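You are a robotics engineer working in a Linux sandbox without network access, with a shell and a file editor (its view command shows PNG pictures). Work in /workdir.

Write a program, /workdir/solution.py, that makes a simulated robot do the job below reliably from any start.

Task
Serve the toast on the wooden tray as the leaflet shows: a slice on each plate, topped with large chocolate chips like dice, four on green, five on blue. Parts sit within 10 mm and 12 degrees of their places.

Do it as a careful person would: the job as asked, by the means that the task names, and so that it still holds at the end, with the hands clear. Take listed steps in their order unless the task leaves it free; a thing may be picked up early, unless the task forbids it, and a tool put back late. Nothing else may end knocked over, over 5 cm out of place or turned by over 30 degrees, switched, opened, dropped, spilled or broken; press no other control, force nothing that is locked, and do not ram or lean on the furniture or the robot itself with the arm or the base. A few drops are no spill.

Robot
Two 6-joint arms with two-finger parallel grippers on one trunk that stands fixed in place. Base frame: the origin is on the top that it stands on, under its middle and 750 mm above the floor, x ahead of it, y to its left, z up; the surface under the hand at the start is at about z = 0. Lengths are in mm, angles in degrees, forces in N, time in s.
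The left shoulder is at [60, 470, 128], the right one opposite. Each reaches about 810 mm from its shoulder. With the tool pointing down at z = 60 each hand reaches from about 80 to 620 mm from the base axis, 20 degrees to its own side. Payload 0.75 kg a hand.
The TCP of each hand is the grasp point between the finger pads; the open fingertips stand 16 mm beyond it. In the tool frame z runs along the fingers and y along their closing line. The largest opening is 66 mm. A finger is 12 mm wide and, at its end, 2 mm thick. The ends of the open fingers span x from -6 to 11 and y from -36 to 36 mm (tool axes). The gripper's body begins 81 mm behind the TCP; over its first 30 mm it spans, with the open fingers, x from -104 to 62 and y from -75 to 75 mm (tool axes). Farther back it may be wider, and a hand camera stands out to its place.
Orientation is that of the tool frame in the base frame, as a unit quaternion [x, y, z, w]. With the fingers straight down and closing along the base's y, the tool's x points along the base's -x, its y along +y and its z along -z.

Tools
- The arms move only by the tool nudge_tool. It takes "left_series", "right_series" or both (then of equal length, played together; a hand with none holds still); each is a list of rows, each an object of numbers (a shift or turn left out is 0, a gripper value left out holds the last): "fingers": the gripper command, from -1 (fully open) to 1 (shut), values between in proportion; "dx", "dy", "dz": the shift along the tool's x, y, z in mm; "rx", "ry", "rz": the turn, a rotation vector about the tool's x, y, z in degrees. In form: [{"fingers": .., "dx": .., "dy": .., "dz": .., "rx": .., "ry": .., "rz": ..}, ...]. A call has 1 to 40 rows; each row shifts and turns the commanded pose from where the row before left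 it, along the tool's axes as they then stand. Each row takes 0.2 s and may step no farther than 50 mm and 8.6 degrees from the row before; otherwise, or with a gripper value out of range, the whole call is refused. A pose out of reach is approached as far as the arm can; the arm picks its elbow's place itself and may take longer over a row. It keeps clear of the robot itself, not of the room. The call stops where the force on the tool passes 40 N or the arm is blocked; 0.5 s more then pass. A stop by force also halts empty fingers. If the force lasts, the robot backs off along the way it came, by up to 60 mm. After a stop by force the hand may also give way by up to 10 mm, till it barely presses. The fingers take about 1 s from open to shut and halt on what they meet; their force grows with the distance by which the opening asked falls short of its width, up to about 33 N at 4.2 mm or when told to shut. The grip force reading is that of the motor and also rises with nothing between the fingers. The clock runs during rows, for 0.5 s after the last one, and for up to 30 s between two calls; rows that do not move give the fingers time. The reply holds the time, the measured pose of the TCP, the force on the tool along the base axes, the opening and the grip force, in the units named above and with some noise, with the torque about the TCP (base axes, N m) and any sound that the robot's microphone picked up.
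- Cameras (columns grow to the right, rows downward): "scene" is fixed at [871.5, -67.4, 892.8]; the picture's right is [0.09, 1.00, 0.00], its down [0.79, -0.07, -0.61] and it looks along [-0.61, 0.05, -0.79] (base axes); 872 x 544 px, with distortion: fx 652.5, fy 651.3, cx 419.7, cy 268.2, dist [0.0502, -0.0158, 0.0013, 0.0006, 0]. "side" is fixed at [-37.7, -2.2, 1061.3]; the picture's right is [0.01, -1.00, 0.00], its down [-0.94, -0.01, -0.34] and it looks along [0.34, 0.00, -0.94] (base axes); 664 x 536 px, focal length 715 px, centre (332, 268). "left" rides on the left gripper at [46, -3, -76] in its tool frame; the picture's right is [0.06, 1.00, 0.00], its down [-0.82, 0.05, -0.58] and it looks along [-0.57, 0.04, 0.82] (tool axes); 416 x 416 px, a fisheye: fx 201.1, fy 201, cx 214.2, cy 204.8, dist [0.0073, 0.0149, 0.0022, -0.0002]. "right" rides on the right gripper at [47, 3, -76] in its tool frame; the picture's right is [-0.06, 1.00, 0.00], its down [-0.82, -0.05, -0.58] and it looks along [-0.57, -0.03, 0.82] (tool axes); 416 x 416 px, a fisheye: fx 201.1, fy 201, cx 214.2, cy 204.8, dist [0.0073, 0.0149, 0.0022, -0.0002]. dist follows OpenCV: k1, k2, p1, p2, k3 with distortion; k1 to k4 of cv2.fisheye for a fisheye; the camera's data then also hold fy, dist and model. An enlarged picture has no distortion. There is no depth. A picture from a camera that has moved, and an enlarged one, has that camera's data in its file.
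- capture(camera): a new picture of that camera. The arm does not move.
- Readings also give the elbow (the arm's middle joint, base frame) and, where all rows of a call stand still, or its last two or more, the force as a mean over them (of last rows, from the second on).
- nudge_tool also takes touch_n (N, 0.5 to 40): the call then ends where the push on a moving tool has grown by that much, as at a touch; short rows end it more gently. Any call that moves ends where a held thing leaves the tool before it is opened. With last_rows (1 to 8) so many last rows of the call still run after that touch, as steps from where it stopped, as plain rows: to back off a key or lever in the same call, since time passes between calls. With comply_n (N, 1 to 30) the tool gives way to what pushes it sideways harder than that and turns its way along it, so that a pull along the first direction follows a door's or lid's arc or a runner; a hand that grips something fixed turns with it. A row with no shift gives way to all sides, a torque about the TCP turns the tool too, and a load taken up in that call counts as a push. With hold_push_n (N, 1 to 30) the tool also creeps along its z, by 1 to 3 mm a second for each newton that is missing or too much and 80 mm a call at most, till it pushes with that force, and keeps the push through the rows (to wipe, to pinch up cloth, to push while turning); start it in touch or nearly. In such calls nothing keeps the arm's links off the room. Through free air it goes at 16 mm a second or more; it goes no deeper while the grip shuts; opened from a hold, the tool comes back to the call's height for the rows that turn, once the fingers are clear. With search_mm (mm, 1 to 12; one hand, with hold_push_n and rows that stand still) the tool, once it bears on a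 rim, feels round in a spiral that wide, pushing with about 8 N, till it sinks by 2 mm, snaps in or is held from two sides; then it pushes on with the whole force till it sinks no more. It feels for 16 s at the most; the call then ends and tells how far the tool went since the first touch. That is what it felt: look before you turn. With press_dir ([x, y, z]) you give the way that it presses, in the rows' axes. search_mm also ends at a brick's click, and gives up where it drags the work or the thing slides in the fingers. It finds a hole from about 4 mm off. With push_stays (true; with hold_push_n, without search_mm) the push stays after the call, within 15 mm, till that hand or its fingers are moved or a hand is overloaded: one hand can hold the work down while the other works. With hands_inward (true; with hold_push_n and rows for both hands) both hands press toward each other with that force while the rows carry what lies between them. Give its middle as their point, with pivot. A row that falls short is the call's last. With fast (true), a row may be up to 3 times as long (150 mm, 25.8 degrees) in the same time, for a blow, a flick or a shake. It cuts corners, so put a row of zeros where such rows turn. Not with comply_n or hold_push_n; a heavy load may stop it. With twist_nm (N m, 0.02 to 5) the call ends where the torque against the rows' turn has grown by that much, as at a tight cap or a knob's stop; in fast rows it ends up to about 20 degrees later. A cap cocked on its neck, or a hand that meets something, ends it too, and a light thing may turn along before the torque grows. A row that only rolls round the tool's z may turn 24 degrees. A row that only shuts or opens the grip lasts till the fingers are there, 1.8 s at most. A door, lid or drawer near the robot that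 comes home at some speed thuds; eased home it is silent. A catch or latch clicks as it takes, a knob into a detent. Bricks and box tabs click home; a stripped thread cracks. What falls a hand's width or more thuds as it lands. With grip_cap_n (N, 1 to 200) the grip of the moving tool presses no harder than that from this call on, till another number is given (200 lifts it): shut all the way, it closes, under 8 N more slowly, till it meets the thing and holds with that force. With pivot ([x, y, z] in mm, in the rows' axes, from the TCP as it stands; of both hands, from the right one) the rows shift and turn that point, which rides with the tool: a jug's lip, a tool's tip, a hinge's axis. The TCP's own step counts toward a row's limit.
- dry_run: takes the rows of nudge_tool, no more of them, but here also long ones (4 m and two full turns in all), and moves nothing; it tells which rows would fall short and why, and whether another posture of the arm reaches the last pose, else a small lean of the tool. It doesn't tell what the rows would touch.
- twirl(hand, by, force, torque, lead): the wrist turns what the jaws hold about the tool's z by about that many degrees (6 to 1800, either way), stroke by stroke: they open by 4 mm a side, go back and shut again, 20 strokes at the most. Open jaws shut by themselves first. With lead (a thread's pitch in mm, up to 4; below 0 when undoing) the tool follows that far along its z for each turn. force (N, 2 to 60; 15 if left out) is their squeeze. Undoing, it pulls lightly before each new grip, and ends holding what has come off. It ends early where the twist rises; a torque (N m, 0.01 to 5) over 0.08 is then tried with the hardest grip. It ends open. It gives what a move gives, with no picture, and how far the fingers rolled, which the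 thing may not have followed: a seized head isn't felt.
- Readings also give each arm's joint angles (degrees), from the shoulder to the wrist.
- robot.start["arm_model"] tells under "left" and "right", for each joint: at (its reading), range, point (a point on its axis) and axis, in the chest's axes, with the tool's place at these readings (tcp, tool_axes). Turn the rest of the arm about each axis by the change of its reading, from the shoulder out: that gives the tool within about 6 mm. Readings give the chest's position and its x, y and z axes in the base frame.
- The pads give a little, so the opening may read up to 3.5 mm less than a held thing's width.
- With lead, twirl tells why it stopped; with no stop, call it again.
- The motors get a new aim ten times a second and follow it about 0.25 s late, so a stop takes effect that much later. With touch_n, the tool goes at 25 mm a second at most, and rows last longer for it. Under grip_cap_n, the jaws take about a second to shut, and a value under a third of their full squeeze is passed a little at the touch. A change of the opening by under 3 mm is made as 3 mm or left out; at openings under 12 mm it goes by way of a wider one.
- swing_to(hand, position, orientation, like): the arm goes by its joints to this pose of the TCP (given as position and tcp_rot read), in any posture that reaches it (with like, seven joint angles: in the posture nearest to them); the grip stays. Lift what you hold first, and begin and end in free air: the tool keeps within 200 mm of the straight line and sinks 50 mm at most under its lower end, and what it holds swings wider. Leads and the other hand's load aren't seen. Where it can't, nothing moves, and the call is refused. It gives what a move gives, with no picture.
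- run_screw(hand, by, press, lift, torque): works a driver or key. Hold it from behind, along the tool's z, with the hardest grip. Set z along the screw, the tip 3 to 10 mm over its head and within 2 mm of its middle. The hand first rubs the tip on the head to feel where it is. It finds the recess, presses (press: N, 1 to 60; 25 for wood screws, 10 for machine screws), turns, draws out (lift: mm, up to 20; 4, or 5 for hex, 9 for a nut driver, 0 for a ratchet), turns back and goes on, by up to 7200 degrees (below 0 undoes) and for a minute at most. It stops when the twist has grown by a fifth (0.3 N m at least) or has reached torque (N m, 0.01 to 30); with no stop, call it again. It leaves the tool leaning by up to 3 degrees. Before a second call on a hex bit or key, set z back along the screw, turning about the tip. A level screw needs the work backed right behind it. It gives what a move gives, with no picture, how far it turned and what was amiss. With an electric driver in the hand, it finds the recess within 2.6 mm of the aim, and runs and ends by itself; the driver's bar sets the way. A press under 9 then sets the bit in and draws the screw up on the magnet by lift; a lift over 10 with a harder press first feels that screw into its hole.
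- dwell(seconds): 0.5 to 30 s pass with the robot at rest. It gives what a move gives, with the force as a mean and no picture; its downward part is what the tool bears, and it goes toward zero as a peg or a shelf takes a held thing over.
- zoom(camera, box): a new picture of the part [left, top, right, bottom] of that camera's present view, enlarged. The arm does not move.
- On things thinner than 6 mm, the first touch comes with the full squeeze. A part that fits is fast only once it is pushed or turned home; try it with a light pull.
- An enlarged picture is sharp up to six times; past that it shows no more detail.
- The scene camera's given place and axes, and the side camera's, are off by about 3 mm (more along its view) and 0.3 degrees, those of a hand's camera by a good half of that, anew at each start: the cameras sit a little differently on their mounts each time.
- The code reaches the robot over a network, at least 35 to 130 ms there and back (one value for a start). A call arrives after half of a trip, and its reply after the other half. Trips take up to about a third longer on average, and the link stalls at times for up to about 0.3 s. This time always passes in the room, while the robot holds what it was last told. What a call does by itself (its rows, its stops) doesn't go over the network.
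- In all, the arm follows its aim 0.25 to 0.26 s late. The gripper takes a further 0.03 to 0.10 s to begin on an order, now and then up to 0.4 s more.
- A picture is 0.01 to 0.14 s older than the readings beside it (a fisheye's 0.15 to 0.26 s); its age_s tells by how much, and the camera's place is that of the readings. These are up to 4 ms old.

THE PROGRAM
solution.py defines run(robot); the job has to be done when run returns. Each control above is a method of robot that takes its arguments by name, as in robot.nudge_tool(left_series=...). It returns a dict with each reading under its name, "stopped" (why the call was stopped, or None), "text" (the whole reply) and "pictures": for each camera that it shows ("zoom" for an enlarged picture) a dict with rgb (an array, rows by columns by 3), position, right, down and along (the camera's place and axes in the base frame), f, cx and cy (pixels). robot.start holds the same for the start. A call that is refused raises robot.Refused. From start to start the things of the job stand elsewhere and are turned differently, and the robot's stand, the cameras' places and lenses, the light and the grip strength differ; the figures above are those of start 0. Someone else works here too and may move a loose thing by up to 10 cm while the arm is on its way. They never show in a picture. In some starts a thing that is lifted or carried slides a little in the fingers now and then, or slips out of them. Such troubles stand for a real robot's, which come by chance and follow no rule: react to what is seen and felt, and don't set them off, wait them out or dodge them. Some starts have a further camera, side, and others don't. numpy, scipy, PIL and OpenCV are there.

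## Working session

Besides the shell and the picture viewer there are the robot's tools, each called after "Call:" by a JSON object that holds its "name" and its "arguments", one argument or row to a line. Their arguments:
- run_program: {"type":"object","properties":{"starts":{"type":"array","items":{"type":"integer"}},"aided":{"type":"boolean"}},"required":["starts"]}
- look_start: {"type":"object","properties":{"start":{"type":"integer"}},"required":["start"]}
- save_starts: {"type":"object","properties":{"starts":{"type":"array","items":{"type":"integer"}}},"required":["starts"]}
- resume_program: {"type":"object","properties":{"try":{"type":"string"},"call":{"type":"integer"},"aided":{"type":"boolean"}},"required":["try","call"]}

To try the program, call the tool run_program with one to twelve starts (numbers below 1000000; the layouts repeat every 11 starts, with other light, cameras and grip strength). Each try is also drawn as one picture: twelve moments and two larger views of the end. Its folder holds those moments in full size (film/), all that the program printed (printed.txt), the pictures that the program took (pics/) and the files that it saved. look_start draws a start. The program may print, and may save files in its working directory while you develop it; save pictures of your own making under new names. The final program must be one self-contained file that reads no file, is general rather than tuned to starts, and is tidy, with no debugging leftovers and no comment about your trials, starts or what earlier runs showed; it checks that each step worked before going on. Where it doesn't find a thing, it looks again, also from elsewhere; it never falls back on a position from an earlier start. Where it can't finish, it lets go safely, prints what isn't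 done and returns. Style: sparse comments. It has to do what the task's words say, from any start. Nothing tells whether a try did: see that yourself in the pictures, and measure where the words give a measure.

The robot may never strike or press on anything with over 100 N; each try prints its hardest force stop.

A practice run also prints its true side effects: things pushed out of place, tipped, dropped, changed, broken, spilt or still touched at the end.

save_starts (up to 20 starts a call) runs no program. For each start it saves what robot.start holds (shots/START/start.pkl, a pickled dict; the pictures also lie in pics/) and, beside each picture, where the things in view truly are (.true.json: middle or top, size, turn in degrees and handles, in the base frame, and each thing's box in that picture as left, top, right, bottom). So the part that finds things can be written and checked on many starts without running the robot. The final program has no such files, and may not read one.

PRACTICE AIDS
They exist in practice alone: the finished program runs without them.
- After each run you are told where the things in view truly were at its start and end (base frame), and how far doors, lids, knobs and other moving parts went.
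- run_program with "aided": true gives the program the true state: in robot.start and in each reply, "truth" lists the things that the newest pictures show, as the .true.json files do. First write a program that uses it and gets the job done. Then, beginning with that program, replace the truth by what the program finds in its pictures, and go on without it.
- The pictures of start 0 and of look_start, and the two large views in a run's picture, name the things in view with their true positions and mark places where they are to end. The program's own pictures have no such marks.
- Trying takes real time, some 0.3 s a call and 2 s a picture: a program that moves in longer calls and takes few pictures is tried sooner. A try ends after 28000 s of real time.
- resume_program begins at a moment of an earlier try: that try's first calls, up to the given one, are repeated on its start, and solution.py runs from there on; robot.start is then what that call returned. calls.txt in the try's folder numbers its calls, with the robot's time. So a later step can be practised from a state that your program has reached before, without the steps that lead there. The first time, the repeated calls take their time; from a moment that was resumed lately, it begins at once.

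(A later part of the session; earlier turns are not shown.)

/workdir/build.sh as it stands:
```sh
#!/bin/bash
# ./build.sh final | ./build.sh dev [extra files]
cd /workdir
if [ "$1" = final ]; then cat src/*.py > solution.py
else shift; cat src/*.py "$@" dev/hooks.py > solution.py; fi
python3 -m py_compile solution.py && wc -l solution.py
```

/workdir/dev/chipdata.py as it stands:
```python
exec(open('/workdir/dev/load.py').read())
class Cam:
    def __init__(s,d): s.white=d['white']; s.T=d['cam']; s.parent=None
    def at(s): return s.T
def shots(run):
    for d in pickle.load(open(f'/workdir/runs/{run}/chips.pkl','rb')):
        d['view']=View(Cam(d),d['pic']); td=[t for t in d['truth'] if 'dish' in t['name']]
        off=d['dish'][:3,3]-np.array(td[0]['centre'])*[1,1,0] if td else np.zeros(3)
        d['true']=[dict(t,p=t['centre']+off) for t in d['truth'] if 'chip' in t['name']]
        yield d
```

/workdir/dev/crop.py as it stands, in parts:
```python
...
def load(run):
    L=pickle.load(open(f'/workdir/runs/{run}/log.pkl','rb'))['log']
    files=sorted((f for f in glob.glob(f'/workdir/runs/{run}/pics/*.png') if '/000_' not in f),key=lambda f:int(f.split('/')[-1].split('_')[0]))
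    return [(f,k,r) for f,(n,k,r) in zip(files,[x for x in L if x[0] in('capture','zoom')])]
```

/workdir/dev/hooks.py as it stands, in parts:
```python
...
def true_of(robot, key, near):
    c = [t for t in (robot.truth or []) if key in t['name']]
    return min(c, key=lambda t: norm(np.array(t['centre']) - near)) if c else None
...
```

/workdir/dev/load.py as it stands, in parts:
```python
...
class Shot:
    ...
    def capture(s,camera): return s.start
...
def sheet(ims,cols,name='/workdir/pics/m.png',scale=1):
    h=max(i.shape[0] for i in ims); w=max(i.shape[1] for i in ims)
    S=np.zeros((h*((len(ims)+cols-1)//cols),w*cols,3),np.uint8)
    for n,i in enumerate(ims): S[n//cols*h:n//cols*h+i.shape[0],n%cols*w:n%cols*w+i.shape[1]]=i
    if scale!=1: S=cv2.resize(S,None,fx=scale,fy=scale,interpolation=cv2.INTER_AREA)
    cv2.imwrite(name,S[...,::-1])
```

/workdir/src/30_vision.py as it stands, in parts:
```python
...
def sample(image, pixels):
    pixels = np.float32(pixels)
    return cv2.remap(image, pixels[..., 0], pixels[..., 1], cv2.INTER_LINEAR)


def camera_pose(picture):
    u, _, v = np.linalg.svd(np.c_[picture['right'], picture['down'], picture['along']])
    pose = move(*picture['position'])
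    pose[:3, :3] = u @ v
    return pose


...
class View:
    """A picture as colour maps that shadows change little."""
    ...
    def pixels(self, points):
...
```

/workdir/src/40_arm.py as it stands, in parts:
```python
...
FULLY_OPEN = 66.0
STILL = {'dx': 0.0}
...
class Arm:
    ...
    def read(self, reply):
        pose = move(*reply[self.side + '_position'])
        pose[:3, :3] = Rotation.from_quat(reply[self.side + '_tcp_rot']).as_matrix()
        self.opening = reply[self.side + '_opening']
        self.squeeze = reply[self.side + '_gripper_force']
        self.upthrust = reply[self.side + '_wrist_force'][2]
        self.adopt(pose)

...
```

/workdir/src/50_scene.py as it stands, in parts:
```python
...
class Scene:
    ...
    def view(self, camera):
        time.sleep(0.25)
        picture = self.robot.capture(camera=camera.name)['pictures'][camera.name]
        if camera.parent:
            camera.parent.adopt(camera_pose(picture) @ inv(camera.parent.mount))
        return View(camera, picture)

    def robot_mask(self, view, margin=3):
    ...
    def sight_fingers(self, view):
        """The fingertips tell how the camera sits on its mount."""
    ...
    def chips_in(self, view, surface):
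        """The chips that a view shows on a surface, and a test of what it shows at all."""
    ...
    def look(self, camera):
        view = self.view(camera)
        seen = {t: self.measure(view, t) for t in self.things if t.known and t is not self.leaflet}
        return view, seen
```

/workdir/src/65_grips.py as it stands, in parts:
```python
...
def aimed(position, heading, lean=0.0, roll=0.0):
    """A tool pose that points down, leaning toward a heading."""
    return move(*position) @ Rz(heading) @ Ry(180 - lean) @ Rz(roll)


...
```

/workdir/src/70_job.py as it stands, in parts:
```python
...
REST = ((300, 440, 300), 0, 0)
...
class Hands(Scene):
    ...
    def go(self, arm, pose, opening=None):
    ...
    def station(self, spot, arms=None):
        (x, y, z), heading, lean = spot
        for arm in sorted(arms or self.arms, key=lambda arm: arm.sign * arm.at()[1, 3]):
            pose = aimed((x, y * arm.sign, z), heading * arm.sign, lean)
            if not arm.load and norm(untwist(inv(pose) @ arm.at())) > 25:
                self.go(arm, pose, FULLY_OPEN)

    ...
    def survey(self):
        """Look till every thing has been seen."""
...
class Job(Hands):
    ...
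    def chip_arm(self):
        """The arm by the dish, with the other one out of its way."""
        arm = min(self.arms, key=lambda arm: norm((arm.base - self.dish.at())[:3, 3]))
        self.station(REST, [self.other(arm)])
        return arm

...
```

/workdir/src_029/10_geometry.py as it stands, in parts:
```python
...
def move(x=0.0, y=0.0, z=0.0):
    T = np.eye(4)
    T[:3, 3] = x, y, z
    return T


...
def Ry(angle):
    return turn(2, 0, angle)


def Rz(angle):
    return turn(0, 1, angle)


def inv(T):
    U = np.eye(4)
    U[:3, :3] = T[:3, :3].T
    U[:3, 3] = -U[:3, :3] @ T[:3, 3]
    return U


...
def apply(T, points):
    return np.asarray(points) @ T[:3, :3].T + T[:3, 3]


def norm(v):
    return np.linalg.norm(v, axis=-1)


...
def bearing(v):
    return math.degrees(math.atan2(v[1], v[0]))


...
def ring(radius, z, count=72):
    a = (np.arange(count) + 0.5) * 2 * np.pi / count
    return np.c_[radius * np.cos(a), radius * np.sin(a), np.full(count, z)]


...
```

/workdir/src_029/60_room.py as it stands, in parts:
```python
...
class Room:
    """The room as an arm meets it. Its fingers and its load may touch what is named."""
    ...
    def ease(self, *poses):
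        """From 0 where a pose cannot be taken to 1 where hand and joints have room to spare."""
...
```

```bash
cd /workdir && cp -r src src_032 && cat > dev/xchips.py <<'E'
import atexit
DATA=[]
_sc=Scene.sight_chips
def sight_chips(s,view,surface):
    _sc(s,view,surface); found,_=s.chips_in(view,surface)
    c=apply(surface.at(),(0,2.4*isinstance(surface,Slice),0)); t=true_of(s.robot,surface.name,c); off=np.r_[(c-t['centre'])[:2],0] if t else 0
    DATA.append(dict(n=s.robot.n,pic=view.lens,cam=view.camera.at(),white=view.camera.white,name=surface.name,surface=surface.at(),floor=surface.floor,found=found,mask=s.robot_mask(view),true=[dict(t,p=t['centre']+off) for t in s.robot.truth if 'chip' in t['name']]))
Scene.sight_chips=sight_chips
atexit.register(lambda: pickle.dump(DATA,open(f'/workdir/dev/chips_{sys.argv[1]}.pkl','wb')))
E
time (echo 032_start31 032_start0 032_start34 032_start24 032_start21 032_start33 | xargs -n1 -P2 sh -c 'timeout 250 python3 dev/replay.py $0 9999 dev/xchips.py 2>&1 | tail -1')
cat > dev/chipset.py <<'E'
exec(open('/workdir/dev/chipdata.py').read())
def everything():
    for r in ('030_start20','030_start23'):
        for i,d in enumerate(shots(r)):
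            yield dict(d,run=r,n=i,name='dish',surface=d['dish']@move(z=2.2),floor=4.2,found=d['chips'])
    for f in sorted(glob.glob('/workdir/dev/chips_*.pkl')):
        for d in pickle.load(open(f,'rb')): yield dict(d,run=f[19:-4],view=View(Cam(d),d['pic']))
E
cat > /tmp/v.py <<'E'
exec(open('/workdir/dev/chipset.py').read())
ims=[[],[]]
for d in everything():
    for t in d['true']:
        u=d['view'].pixels(apply(inv(d['cam']),[t['p']]))[0].round().astype(int)
        if norm(t['p']-d['cam'][:3,3])<200 and (abs(u-208)<180).all() and not d['mask'][u[1]-10:u[1]+10,u[0]-10:u[0]+10].any():
            ims[t['tilt']>30].append(cv2.resize(np.ascontiguousarray(d['pic']['rgb'][u[1]-22:u[1]+22,u[0]-22:u[0]+22]),(104,104),interpolation=cv2.INTER_CUBIC))
    for z in d.get('zooms',[]): Z=z['rgb']
print(list(map(len,ims)))
sheet(ims[1][::max(1,len(ims[1])//24)][:24]+ims[0][::len(ims[0])//22][:23]+[cv2.resize(Z[100:320,100:320],(104,104))],12)
E
python3 /tmp/v.py
```

```text
calls 439 pics 84 time 802.8
calls 441 pics 76 time 829.9
calls 416 pics 75 time 752.5
calls 469 pics 82 time 841.1
calls 474 pics 88 time 919.3
calls 413 pics 82 time 770.3
[619, 55]
real	3m0.712s
user	5m46.485s
sys	0m0.960s
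```

View /workdir/pics/m.png

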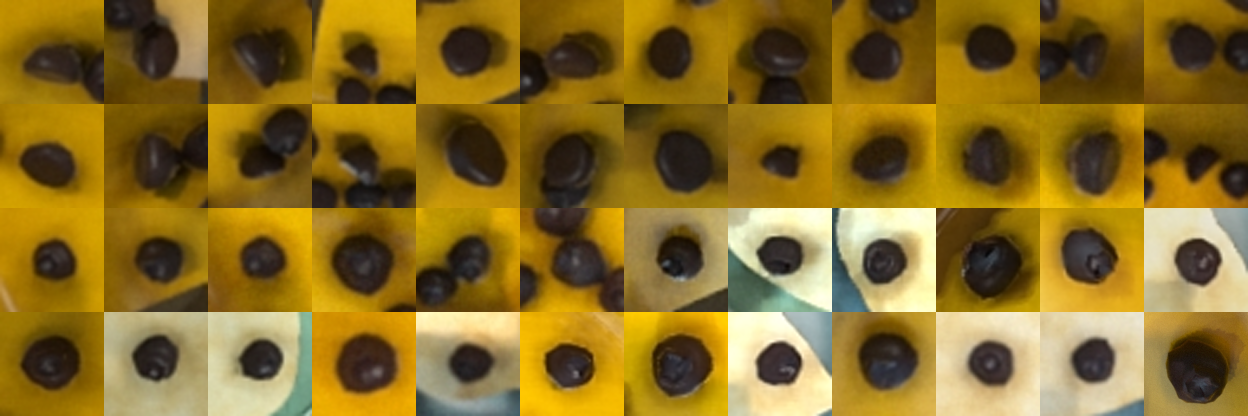

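```bash
cd /workdir && cat > /tmp/c.py <<'E'
exec(open('/workdir/dev/chipset.py').read())
from scipy.optimize import minimize
RAYS=ring(1,0,32); R=np.arange(0,13,.25)
items=[]
for d in everything():
    into=inv(d['cam'])@d['surface']; v=d['view']
    for c in d['found']:
        c=np.r_[c[:2],d['floor']]; w=apply(d['surface'],c); t=min(d['true'],key=lambda t:norm((t['p']-w)[:2]))
        if norm((t['p']-w)[:2])>9: print('no truth',d['run'],d['n'],d['name'],c); continue
        pts=c+[0,0,4]+RAYS[:,None]*R[:,None]
        px=v.pixels(apply(into,pts.reshape(-1,3))).reshape(32,-1,2)
        items.append(dict(prof=sample(v.bright,px),eye=inv(into)[:3,3]-c,top=t['tilt']>30,t=t,key=(d['run'],d['n'],d['name'][:5]),w=w,S=d['surface'],dist=norm(inv(into)[:3,3]-c),hid=sample(np.float32(d['mask']),px)))
pickle.dump(items,open('/tmp/items.pkl','wb')); print(len(items),sum(i['top'] for i in items)); print([i['t'] for i in items if i['top']][:2])
E
python3 /tmp/c.py
cat > /tmp/c2.py <<'E'
exec(open('/workdir/dev/load.py').read())
from scipy.optimize import minimize
items=pickle.load(open('/tmp/items.pkl','rb')); RAYS=ring(1,0,32)[:,:2]; R=np.arange(0,13,.25)
def radii(prof,mode):
    if mode==0:
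        g=np.gradient(cv2.GaussianBlur(np.log(prof+8),(9,1),2),axis=1); g[:,:14]=0; return R[g.argmax(1)],g.max(1)>.03
    dark=np.median(prof[:,:20]); far=np.maximum.accumulate(prof,1)
    if mode==1: level=dark+0.35*(np.minimum(far[:,-1],np.percentile(far[:,-1],50))-dark)
    if mode==2: level=dark+0.45*(far[:,-1]-dark)
    if mode==3: level=np.sqrt((dark+8)*(far[:,-1]+8))-8
    far=np.maximum.accumulate(prof*(R>=4),1)
    return (far<level[:,None]).sum(1)*.25,far[:,-1]>1.5*dark+5
HEADS=range(0,360,15)
def costs(it,hull,tilt_,mode,slack):
    r,ok=it[mode]; P=RAYS*r[:,None]
    H=np.array([hull]+[apply(Rz(h)@Ry(tilt_),hull) for h in HEADS]) if hull.ndim==2 else hull
    flat=H[...,:2]-H[...,2:]*it['eye'][:2]/it['eye'][2]
    h=(flat@RAYS.T).max(1); c=h@RAYS/16; h=h-c@RAYS.T
    d=((P@RAYS.T)[None]-h[:,None]).max(2)[:,ok]; A=np.c_[RAYS,np.ones(32)][ok]
    d=d-d@A@np.linalg.inv(A.T@A+np.diag([.1,.1,slack]))@A.T
    return np.sqrt(np.minimum(d*d,4).mean(1))
def shape(p): return np.vstack([ring(p[0],0,16),ring(p[1],3,16),ring(p[2],7,16),ring(p[3],11,8)])
for it in items:
    for m in range(4): it[m]=radii(it['prof'],m)
top=np.array([i['top'] for i in items])
def allc(p,m,slack,its=items):
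    hull=shape(p); H=np.array([hull]+[apply(Rz(h)@Ry(125),hull) for h in HEADS])
    return np.array([costs(it,H,125,m,slack) for it in its])
if __name__=='__main__':
  for m in range(4):
    sub=[i for n,i in enumerate(items) if i['top'] or n%6==0]; st=np.array([i['top'] for i in sub])
    def f(p): C=allc(p,m,20,sub); return C[~st,0].mean()+C[st,1:].min(1).mean()
    p=minimize(f,[8.2,7,4.5,1.5],method='Powell',options=dict(xtol=.05,ftol=1e-3)).x
    for slack in (5,30,1000):
        C=allc(p,m,slack); s=C[:,0]-C[:,1:].min(1)
        print(m,p,slack,'up',np.round(np.percentile(s[~top],[50,90,99,100])*100),'top',np.round(np.percentile(s[top],[0,10,20,30,50])*100),'rms',C[~top,0].mean().round(2))
E
python3 /tmp/c2.py
```

```text
no truth 030_start20 2 dish [-43.8 -14.6   4.2]
no truth 030_start20 3 dish [-38.9  26.3   4.2]
no truth 030_start20 7 dish [15.  -5.6  4.2]
no truth 030_start20 8 dish [15.  -5.6  4.2]
no truth 030_start23 2 dish [-45.5  11.4   4.2]
no truth 030_start23 4 dish [-19.2  42.7   4.2]
699 48
[{'name': 'large chocolate chip', 'centre': [381.0, -399.0, 9.0], 'size': [17.0, 16.0, 11.0], 'yaw': -104.0, 'tilt': 128, 'foot_top_z': [-3.0, 22.0], 'p': array([ 371.1, -405.1,    6.4])}, {'name': 'large chocolate chip', 'centre': [384.0, -398.0, 9.0], 'size': [17.0, 16.0, 11.0], 'yaw': -104.0, 'tilt': 128, 'foot_top_z': [-3.0, 22.0], 'p': array([ 370.1, -404. ,    6.4])}]
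0 [nan nan nan nan] 5 up [nan nan nan nan] top [nan nan nan nan nan] rms nan
0 [nan nan nan nan] 30 up [nan nan nan nan] top [nan nan nan nan nan] rms nan
0 [nan nan nan nan] 1000 up [nan nan nan nan] top [nan nan nan nan nan] rms nan
1 [nan nan nan nan] 5 up [nan nan nan nan] top [nan nan nan nan nan] rms nan
1 [nan nan nan nan] 30 up [nan nan nan nan] top [nan nan nan nan nan] rms nan
1 [nan nan nan nan] 1000 up [nan nan nan nan] top [nan nan nan nan nan] rms nan
2 [nan nan nan nan] 5 up [nan nan nan nan] top [nan nan nan nan nan] rms nan
2 [nan nan nan nan] 30 up [nan nan nan nan] top [nan nan nan nan nan] rms nan
2 [nan nan nan nan] 1000 up [nan nan nan nan] top [nan nan nan nan nan] rms nan
3 [nan nan nan nan] 5 up [nan nan nan nan] top [nan nan nan nan nan] rms nan
3 [nan nan nan nan] 30 up [nan nan nan nan] top [nan nan nan nan nan] rms nan
3 [nan nan nan nan] 1000 up [nan nan nan nan] top [nan nan nan nan nan] rms nan/tmp/c2.py:21: RuntimeWarning: Mean of empty slice.
  return np.sqrt(np.minimum(d*d,4).mean(1))
numpy/_core/_methods.py:136: RuntimeWarning: invalid value encountered in divide
  ret = um.true_divide(
```

```bash
cd /workdir && sed -i 's/return np.sqrt(np.minimum(d\*d,4).mean(1))/return np.sqrt(np.minimum(d*d,4).sum(1)\/32)/' /tmp/c2.py && python3 /tmp/c2.py 2>&1 | tail -12
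```

```text
0 [ 7.2  7.5  4.8 -0. ] 5 up [ 3. 12. 27. 43.] top [-0.  5. 14. 23. 30.] rms 0.39
0 [ 7.2  7.5  4.8 -0. ] 30 up [ 1. 12. 27. 57.] top [-1.  7. 16. 21. 32.] rms 0.41
0 [ 7.2  7.5  4.8 -0. ] 1000 up [-0. 19. 38. 89.] top [-6.  1. 17. 25. 37.] rms 0.45
1 [7.3 7.8 5.5 0. ] 5 up [ 4. 13. 26. 42.] top [ 1.  8. 16. 23. 36.] rms 0.37
1 [7.3 7.8 5.5 0. ] 30 up [ 2. 13. 28. 44.] top [ 2.  6. 13. 21. 41.] rms 0.39
1 [7.3 7.8 5.5 0. ] 1000 up [-0. 19. 41. 55.] top [-1.  7. 15. 27. 49.] rms 0.43
2 [7.8 8.1 6.  0. ] 5 up [ 2. 11. 22. 32.] top [-5.  5. 14. 19. 38.] rms 0.35
2 [7.8 8.1 6.  0. ] 30 up [ 1. 11. 18. 44.] top [-12.   5.  13.  16.  40.] rms 0.37
2 [7.8 8.1 6.  0. ] 1000 up [-0. 15. 24. 61.] top [-21.   2.   8.  17.  36.] rms 0.42
3 [ 7.4  7.9  5.8 -0. ] 5 up [ 4. 12. 24. 38.] top [-1.  7. 16. 22. 38.] rms 0.36
3 [ 7.4  7.9  5.8 -0. ] 30 up [ 2. 12. 21. 41.] top [-7.  7. 14. 21. 40.] rms 0.38
3 [ 7.4  7.9  5.8 -0. ] 1000 up [ 1. 18. 31. 56.] top [-4.  2. 10. 23. 43.] rms 0.42
```

```bash
cd /workdir && tail -2 runs/030_start20/calls.txt | cut -c1-150; tail -1 runs/032_start31/calls.txt | cut -c1-100; cat > dev/xzoom.py <<'E'

import pickle
def restart(robot):
    st = dict(robot.nudge_tool(left_series=[STILL])); st['pictures'] = {}
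    for c in ('left', 'right', 'scene', 'side'):
        with contextlib.suppress(robot.Refused): st['pictures'].update(robot.capture(camera=c)['pictures'])
    robot.start = st
def run(robot):
    restart(robot); j = Job(robot); j.station(REST)
    for arm in j.arms: j.sight_fingers(j.view(arm.camera))
    j.survey(); j.station(REST); arm = j.chip_arm(); data = []
    robot.capture(camera='scene'); chips = [t for t in robot.truth if 'chip' in t['name']]; m = np.array([t['centre'] for t in chips if t['tilt'] > 30]).mean(0)
    ref = min((j.dish, j.tray), key=lambda t: norm(t.at()[:3, 3] - m)); tc = true_of(robot, ref.name, m)['centre']
    chips = sorted(chips, key=lambda t: norm(t['centre'] - m))[:9 if ref is j.dish else 3]
    def shot(cam, half):
        v, _ = j.look(cam); off = (ref.at()[:3, 3] - tc) * [1, 1, 0]; mask = j.robot_mask(v, 12)
        for t in chips:
            u = v.pixels(apply(inv(cam.at()), [t['centre'] + off]))[0].round().astype(int)
            if u.min() > half and (u[::-1] + half < mask.shape).all() and not mask[u[1], u[0]]:
                z = robot.zoom(camera=cam.name, box=[int(u[0] - half), int(u[1] - half), int(u[0] + half), int(u[1] + half)])['pictures']['zoom']
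                data.append(dict(pic=z, cam=cam.at() @ inv(camera_pose(v.lens)) @ camera_pose(z), t=t, p=t['centre'] + off, name=cam.name, white=cam.white))
        pickle.dump(data, open('zooms.pkl', 'wb'))
    shot(j.fixed[0], 40)
    h = bearing(m - arm.base[:3, 3]); room = Room(j, arm, FULLY_OPEN)
    for dh, lean in ((0, 0), (0, 20), (0, 40), (90, 25), (-90, 25)):
        P = aimed(m, h + dh, lean) @ Rz(-dh * 0) @ move(-25, 0, -100)
        if room.ease(P): j.go(arm, P, FULLY_OPEN); shot(arm.camera, 34)
    print(len(data), {k: v for k, v in data[-1]['pic'].items() if k != 'rgb'})
E
./build.sh dev dev/xzoom.py
```

```text
174 301.3 s nudge_tool
175 301.6 s capture
443 803.2 s capture
1877 solution.py
```

Call:
{"name": "resume_program", "arguments": {
  "try": "030_start20",
  "call": 174,
  "aided": true
}}

```text
start 20: the program ran to its end; ended at 373 s after 90 calls; force stops 0; side effects: none; picture: runs/033_start20/film.png
truly, at the start (base frame, mm): wooden tray middle [242.0, 9.0, 9.0], turned 90.0 degrees; green plate middle [222.0, 350.0, 10.0], turned -117.0 degrees; toast slice middle [372.0, 300.0, 67.0], turned -85.0 degrees; large chocolate chip middle [403.0, -388.0, 10.0], turned -70.0 degrees; large chocolate chip middle [426.0, -354.0, 10.0], turned -23.0 degrees; large chocolate chip middle [413.0, -315.0, 10.0], turned 24.0 degrees; large chocolate chip middle [375.0, -301.0, 10.0], turned 71.0 degrees; blue plate middle [62.0, -269.0, 10.0], turned 97.0 degrees; toast slice middle [424.0, 304.0, 67.0], turned -85.0 degrees; large chocolate chip middle [340.0, -322.0, 10.0], turned 118.0 degrees; large chocolate chip middle [334.0, -362.0, 10.0], turned 165.0 degrees; large chocolate chip middle [362.0, -392.0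, 10.0], turned -148.0 degrees; large chocolate chip middle [395.0, -353.0, 10.0], turned -101.0 degrees; large chocolate chip middle [363.0, -343.0, 10.0], turned -54.0 degrees; wide yellow dish middle [379.0, -348.0, 16.0], turned -70.0 degrees; wooden toast stand middle [398.0, 302.0, 28.0], turned -85.0 degrees
truly, at the end (base frame, mm): wooden tray middle [242.0, 9.0, 9.0], turned 90.0 degrees; green plate middle [222.0, 350.0, 10.0], turned -117.0 degrees; toast slice middle [372.0, 300.0, 67.0], turned -85.0 degrees; large chocolate chip middle [348.0, -339.0, 9.0], turned 3.0 degrees; large chocolate chip middle [446.0, -347.0, 10.0], turned -24.0 degrees; large chocolate chip middle [403.0, -314.0, 10.0], turned -174.0 degrees; large chocolate chip middle [377.0, -314.0, 9.0], turned -67.0 degrees; blue plate middle [62.0, -269.0, 10.0], turned 97.0 degrees; toast slice middle [424.0, 304.0, 67.0], turned -85.0 degrees; large chocolate chip middle [355.0, -299.0, 10.0], turned 100.0 degrees; large chocolate chip middle [345.0, -352.0, 10.0], turned 140.0 degrees; large chocolate chip middle [389.0, -396.0, 10.0], turned -67.0 degrees; large chocolate chip middle [367.0, -291.0, 10.0], turned 76.0 degrees; large chocolate chip middle [385.0, -286.0, 9.0], turned 100.0 degrees; wide yellow dish middle [401.0, -340.0, 16.0], turned -71.0 degrees; wooden toast stand middle [398.0, 302.0, 28.0], turned -85.0 degrees
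53 {'position': array([ 343.1, -236.9,  163.4]), 'right': array([0.9, 0.3, 0. ]), 'down': array([ 0.2, -0.5,  0.8]), 'along': array([ 0.3, -0.8, -0.6]), 'f': 1027.3, 'cx': -49.7, 'cy': 559.0, 'age_s': 0.214}
calls 90 pics 74 time 371.6
```

Call:
{"name": "resume_program", "arguments": {
  "try": "032_start31",
  "call": 439,
  "aided": true
}}

```text
start 31: the program ran to its end; ended at 869 s after 39 calls; force stops 0; side effects: none; picture: runs/034_start31/film.png
truly, at the start (base frame, mm): wooden tray middle [242.0, 9.0, 9.0], turned 90.0 degrees; green plate middle [222.0, 350.0, 10.0], turned -117.0 degrees; toast slice middle [372.0, 300.0, 67.0], turned -85.0 degrees; large chocolate chip middle [403.0, -388.0, 10.0], turned -70.0 degrees; large chocolate chip middle [426.0, -354.0, 10.0], turned -23.0 degrees; large chocolate chip middle [413.0, -315.0, 10.0], turned 24.0 degrees; large chocolate chip middle [375.0, -301.0, 10.0], turned 71.0 degrees; blue plate middle [62.0, -269.0, 10.0], turned 97.0 degrees; toast slice middle [424.0, 304.0, 67.0], turned -85.0 degrees; large chocolate chip middle [340.0, -322.0, 10.0], turned 118.0 degrees; large chocolate chip middle [334.0, -362.0, 10.0], turned 165.0 degrees; large chocolate chip middle [362.0, -392.0, 10.0], turned -148.0 degrees; large chocolate chip middle [395.0, -353.0, 10.0], turned -101.0 degrees; large chocolate chip middle [363.0, -343.0, 10.0], turned -54.0 degrees; wide yellow dish middle [379.0, -348.0, 16.0], turned -70.0 degrees; wooden toast stand middle [398.0, 302.0, 28.0], turned -85.0 degrees
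truly, at the end (base frame, mm): wooden tray middle [242.0, 8.0, 9.0], turned 90.0 degrees; green plate middle [235.0, 91.0, 15.0], turned 166.0 degrees; toast slice middle [242.0, -72.0, 23.0], turned -89.0 degrees; large chocolate chip middle [211.0, -48.0, 35.0], turned -10.0 degrees; large chocolate chip middle [268.0, -49.0, 35.0], turned 14.0 degrees; large chocolate chip middle [214.0, 66.0, 35.0], turned 96.0 degrees; large chocolate chip middle [210.0, 113.0, 35.0], turned -169.0 degrees; blue plate middle [235.0, -72.0, 15.0], turned 58.0 degrees; toast slice middle [238.0, 91.0, 23.0], turned -89.0 degrees; large chocolate chip middle [268.0, 66.0, 35.0], turned -152.0 degrees; large chocolate chip middle [267.0, 116.0, 35.0], turned -63.0 degrees; large chocolate chip middle [215.0, -96.0, 35.0], turned -105.0 degrees; large chocolate chip middle [266.0, -97.0, 35.0], turned -74.0 degrees; large chocolate chip middle [241.0, -72.0, 35.0], turned 18.0 degrees; wooden toast stand middle [398.0, 302.0, 28.0], turned -85.0 degrees; wide yellow dish middle [382.0, -345.0, 16.0], turned -71.0 degrees
CRASH Trouble('not found: tray, green plate, blue plate') ['run:1871', 'run:1817', 'survey:1279']
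calls 39 pics 26 time 865.3
```

```bash
cd /workdir; cat > /tmp/v.py <<'E'
exec(open('/workdir/dev/load.py').read())
D=pickle.load(open('/workdir/runs/033_start20/zooms.pkl','rb'))
keys=sorted({(d['t']['tilt']>30,tuple(d['t']['centre'])) for d in D}); cams=list(dict.fromkeys(tuple(d['cam'][:3,3].round(-1)) for d in D))
ims=[np.zeros((150,150,3),np.uint8) for _ in range(9*len(cams))]
for d in D:
    k=110 if d['name']=='scene' else 190
    im=cv2.resize(d['pic']['rgb'][208-k//2:208+k//2,208-k//2:208+k//2] if d['pic']['rgb'].shape[0]==416 else d['pic']['rgb'][200:344,200:344],(150,150),interpolation=cv2.INTER_AREA)
    ims[9*cams.index(tuple(d['cam'][:3,3].round(-1)))+keys.index((d['t']['tilt']>30,tuple(d['t']['centre'])))]=np.uint8(255*(im/255)**.7)
print(D[0]['pic']['rgb'].shape); sheet(ims,9)
E
python3 /tmp/v.py
```

```text
(545, 872, 3)
```

View /workdir/pics/m.png

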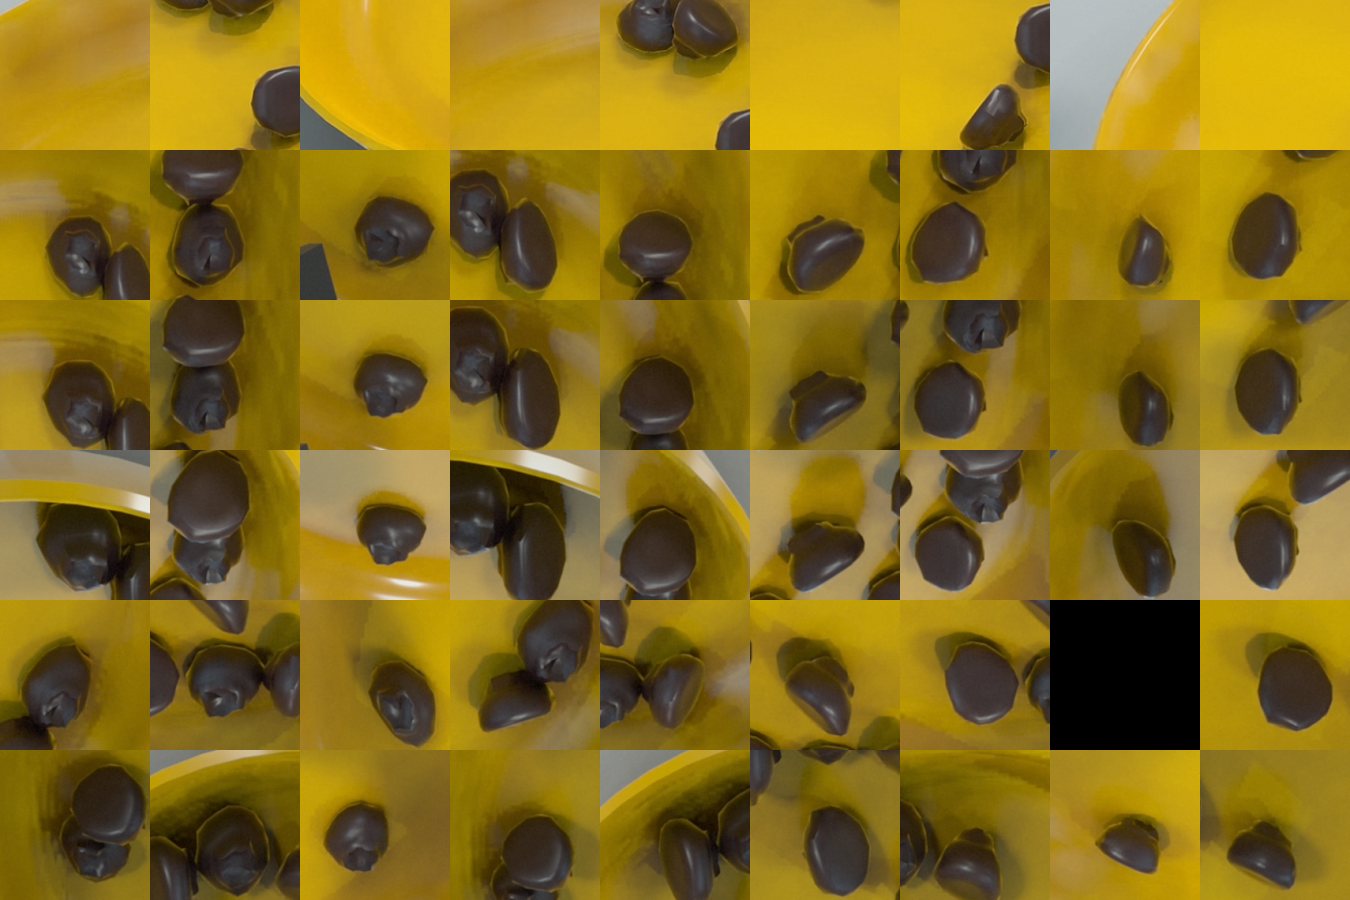

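```bash
cd /workdir && cat > /tmp/c3.py <<'E'
__name__='x'; exec(open('/tmp/c2.py').read())
import collections
G=collections.defaultdict(list)
for it in items:
    if it['hid'].max()<.5: G[it['key'][0],it['key'][2],tuple(it['t']['centre'])].append(it)
G={k:v for k,v in G.items() if len(v)>=3}
def spread(v):
    e=np.array([i['eye'][:2]/i['eye'][2] for i in v]); return e.std(0).max()
def pick(v):
    return max(itertools.combinations(v[:9],3),key=spread)
G={k:pick(v) for k,v in G.items()}; G={k:v for k,v in G.items() if spread(v)>.15}
tp=np.array([v[0]['top'] for v in G.values()]); on=np.array([k[1]=='slice' for k in G]); print(len(G),tp.sum(),on.sum())
def total(p,m,slack): return np.array([np.sqrt((allc(p,m,slack,v)**2).mean(0)) for v in G.values()])
for m in (1,2):
    def f(p): C=total(p,m,20); return C[~tp,0].mean()+C[tp,1:].min(1).mean()
    p=minimize(f,[7,8,5.5,1.5],method='Powell',options=dict(xtol=.05,ftol=1e-3)).x
    for slack in (5,30):
        C=total(p,m,slack); s=C[:,0]-C[:,1:].min(1)
        print(m,p,slack,'up',np.round(np.percentile(s[~tp],[50,90,99,100])*100),'on slice',np.round(np.percentile(s[~tp&on],[50,90,100])*100),'top',np.round(s[tp]*100),'sign',[round(100*(c[1:][(c[1:].argmin()+12)%24]-c[1:].min())) for c in C[tp]])
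print([k[:2] for k,v in G.items() if v[0]['top']])
E
python3 /tmp/c3.py
```

```text
47 5 0Traceback (most recent call last):
  File "/tmp/c3.py", line 19, in <module>
    print(m,p,slack,'up',np.round(np.percentile(s[~tp],[50,90,99,100])*100),'on slice',np.round(np.percentile(s[~tp&on],[50,90,100])*100),'top',np.round(s[tp]*100),'sign',[round(100*(c[1:][(c[1:].argmin()+12)%24]-c[1:].min())) for c in C[tp]])
                                                                                                ~~~~~~~~~~~~~^^^^^^^^^^^^^^^^^^^^^^^
    return _quantile_unchecked(
        a, q, axis, out, overwrite_input, method, keepdims, weights)
    return _ureduce(a,
                    func=_quantile_ureduce_func,
    ...<5 lines>...
                    overwrite_input=overwrite_input,
                    method=method)
    r = func(a, **kwargs)
    result = _quantile(arr,
                       quantiles=q,
    ...<2 lines>...
                       out=out,
                       weights=wgt)
    slices_having_nans = np.isnan(arr[-1, ...])
                                  ~~~^^^^^^^^^
IndexError: index -1 is out of bounds for axis 0 with size 0
```

```bash
cd /workdir; cat build.sh; wc -l src/*.py
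```

```text
#!/bin/bash
# ./build.sh final | ./build.sh dev [extra files]
cd /workdir
if [ "$1" = final ]; then cat src/*.py > solution.py
else shift; cat src/*.py "$@" dev/hooks.py > solution.py; fi
python3 -m py_compile solution.py && wc -l solution.py
  180 src/10_geometry.py
  161 src/20_things.py
  260 src/30_vision.py
  237 src/40_arm.py
  186 src/50_scene.py
  111 src/60_room.py
   79 src/65_grips.py
  592 src/70_job.py
 1806 total
```

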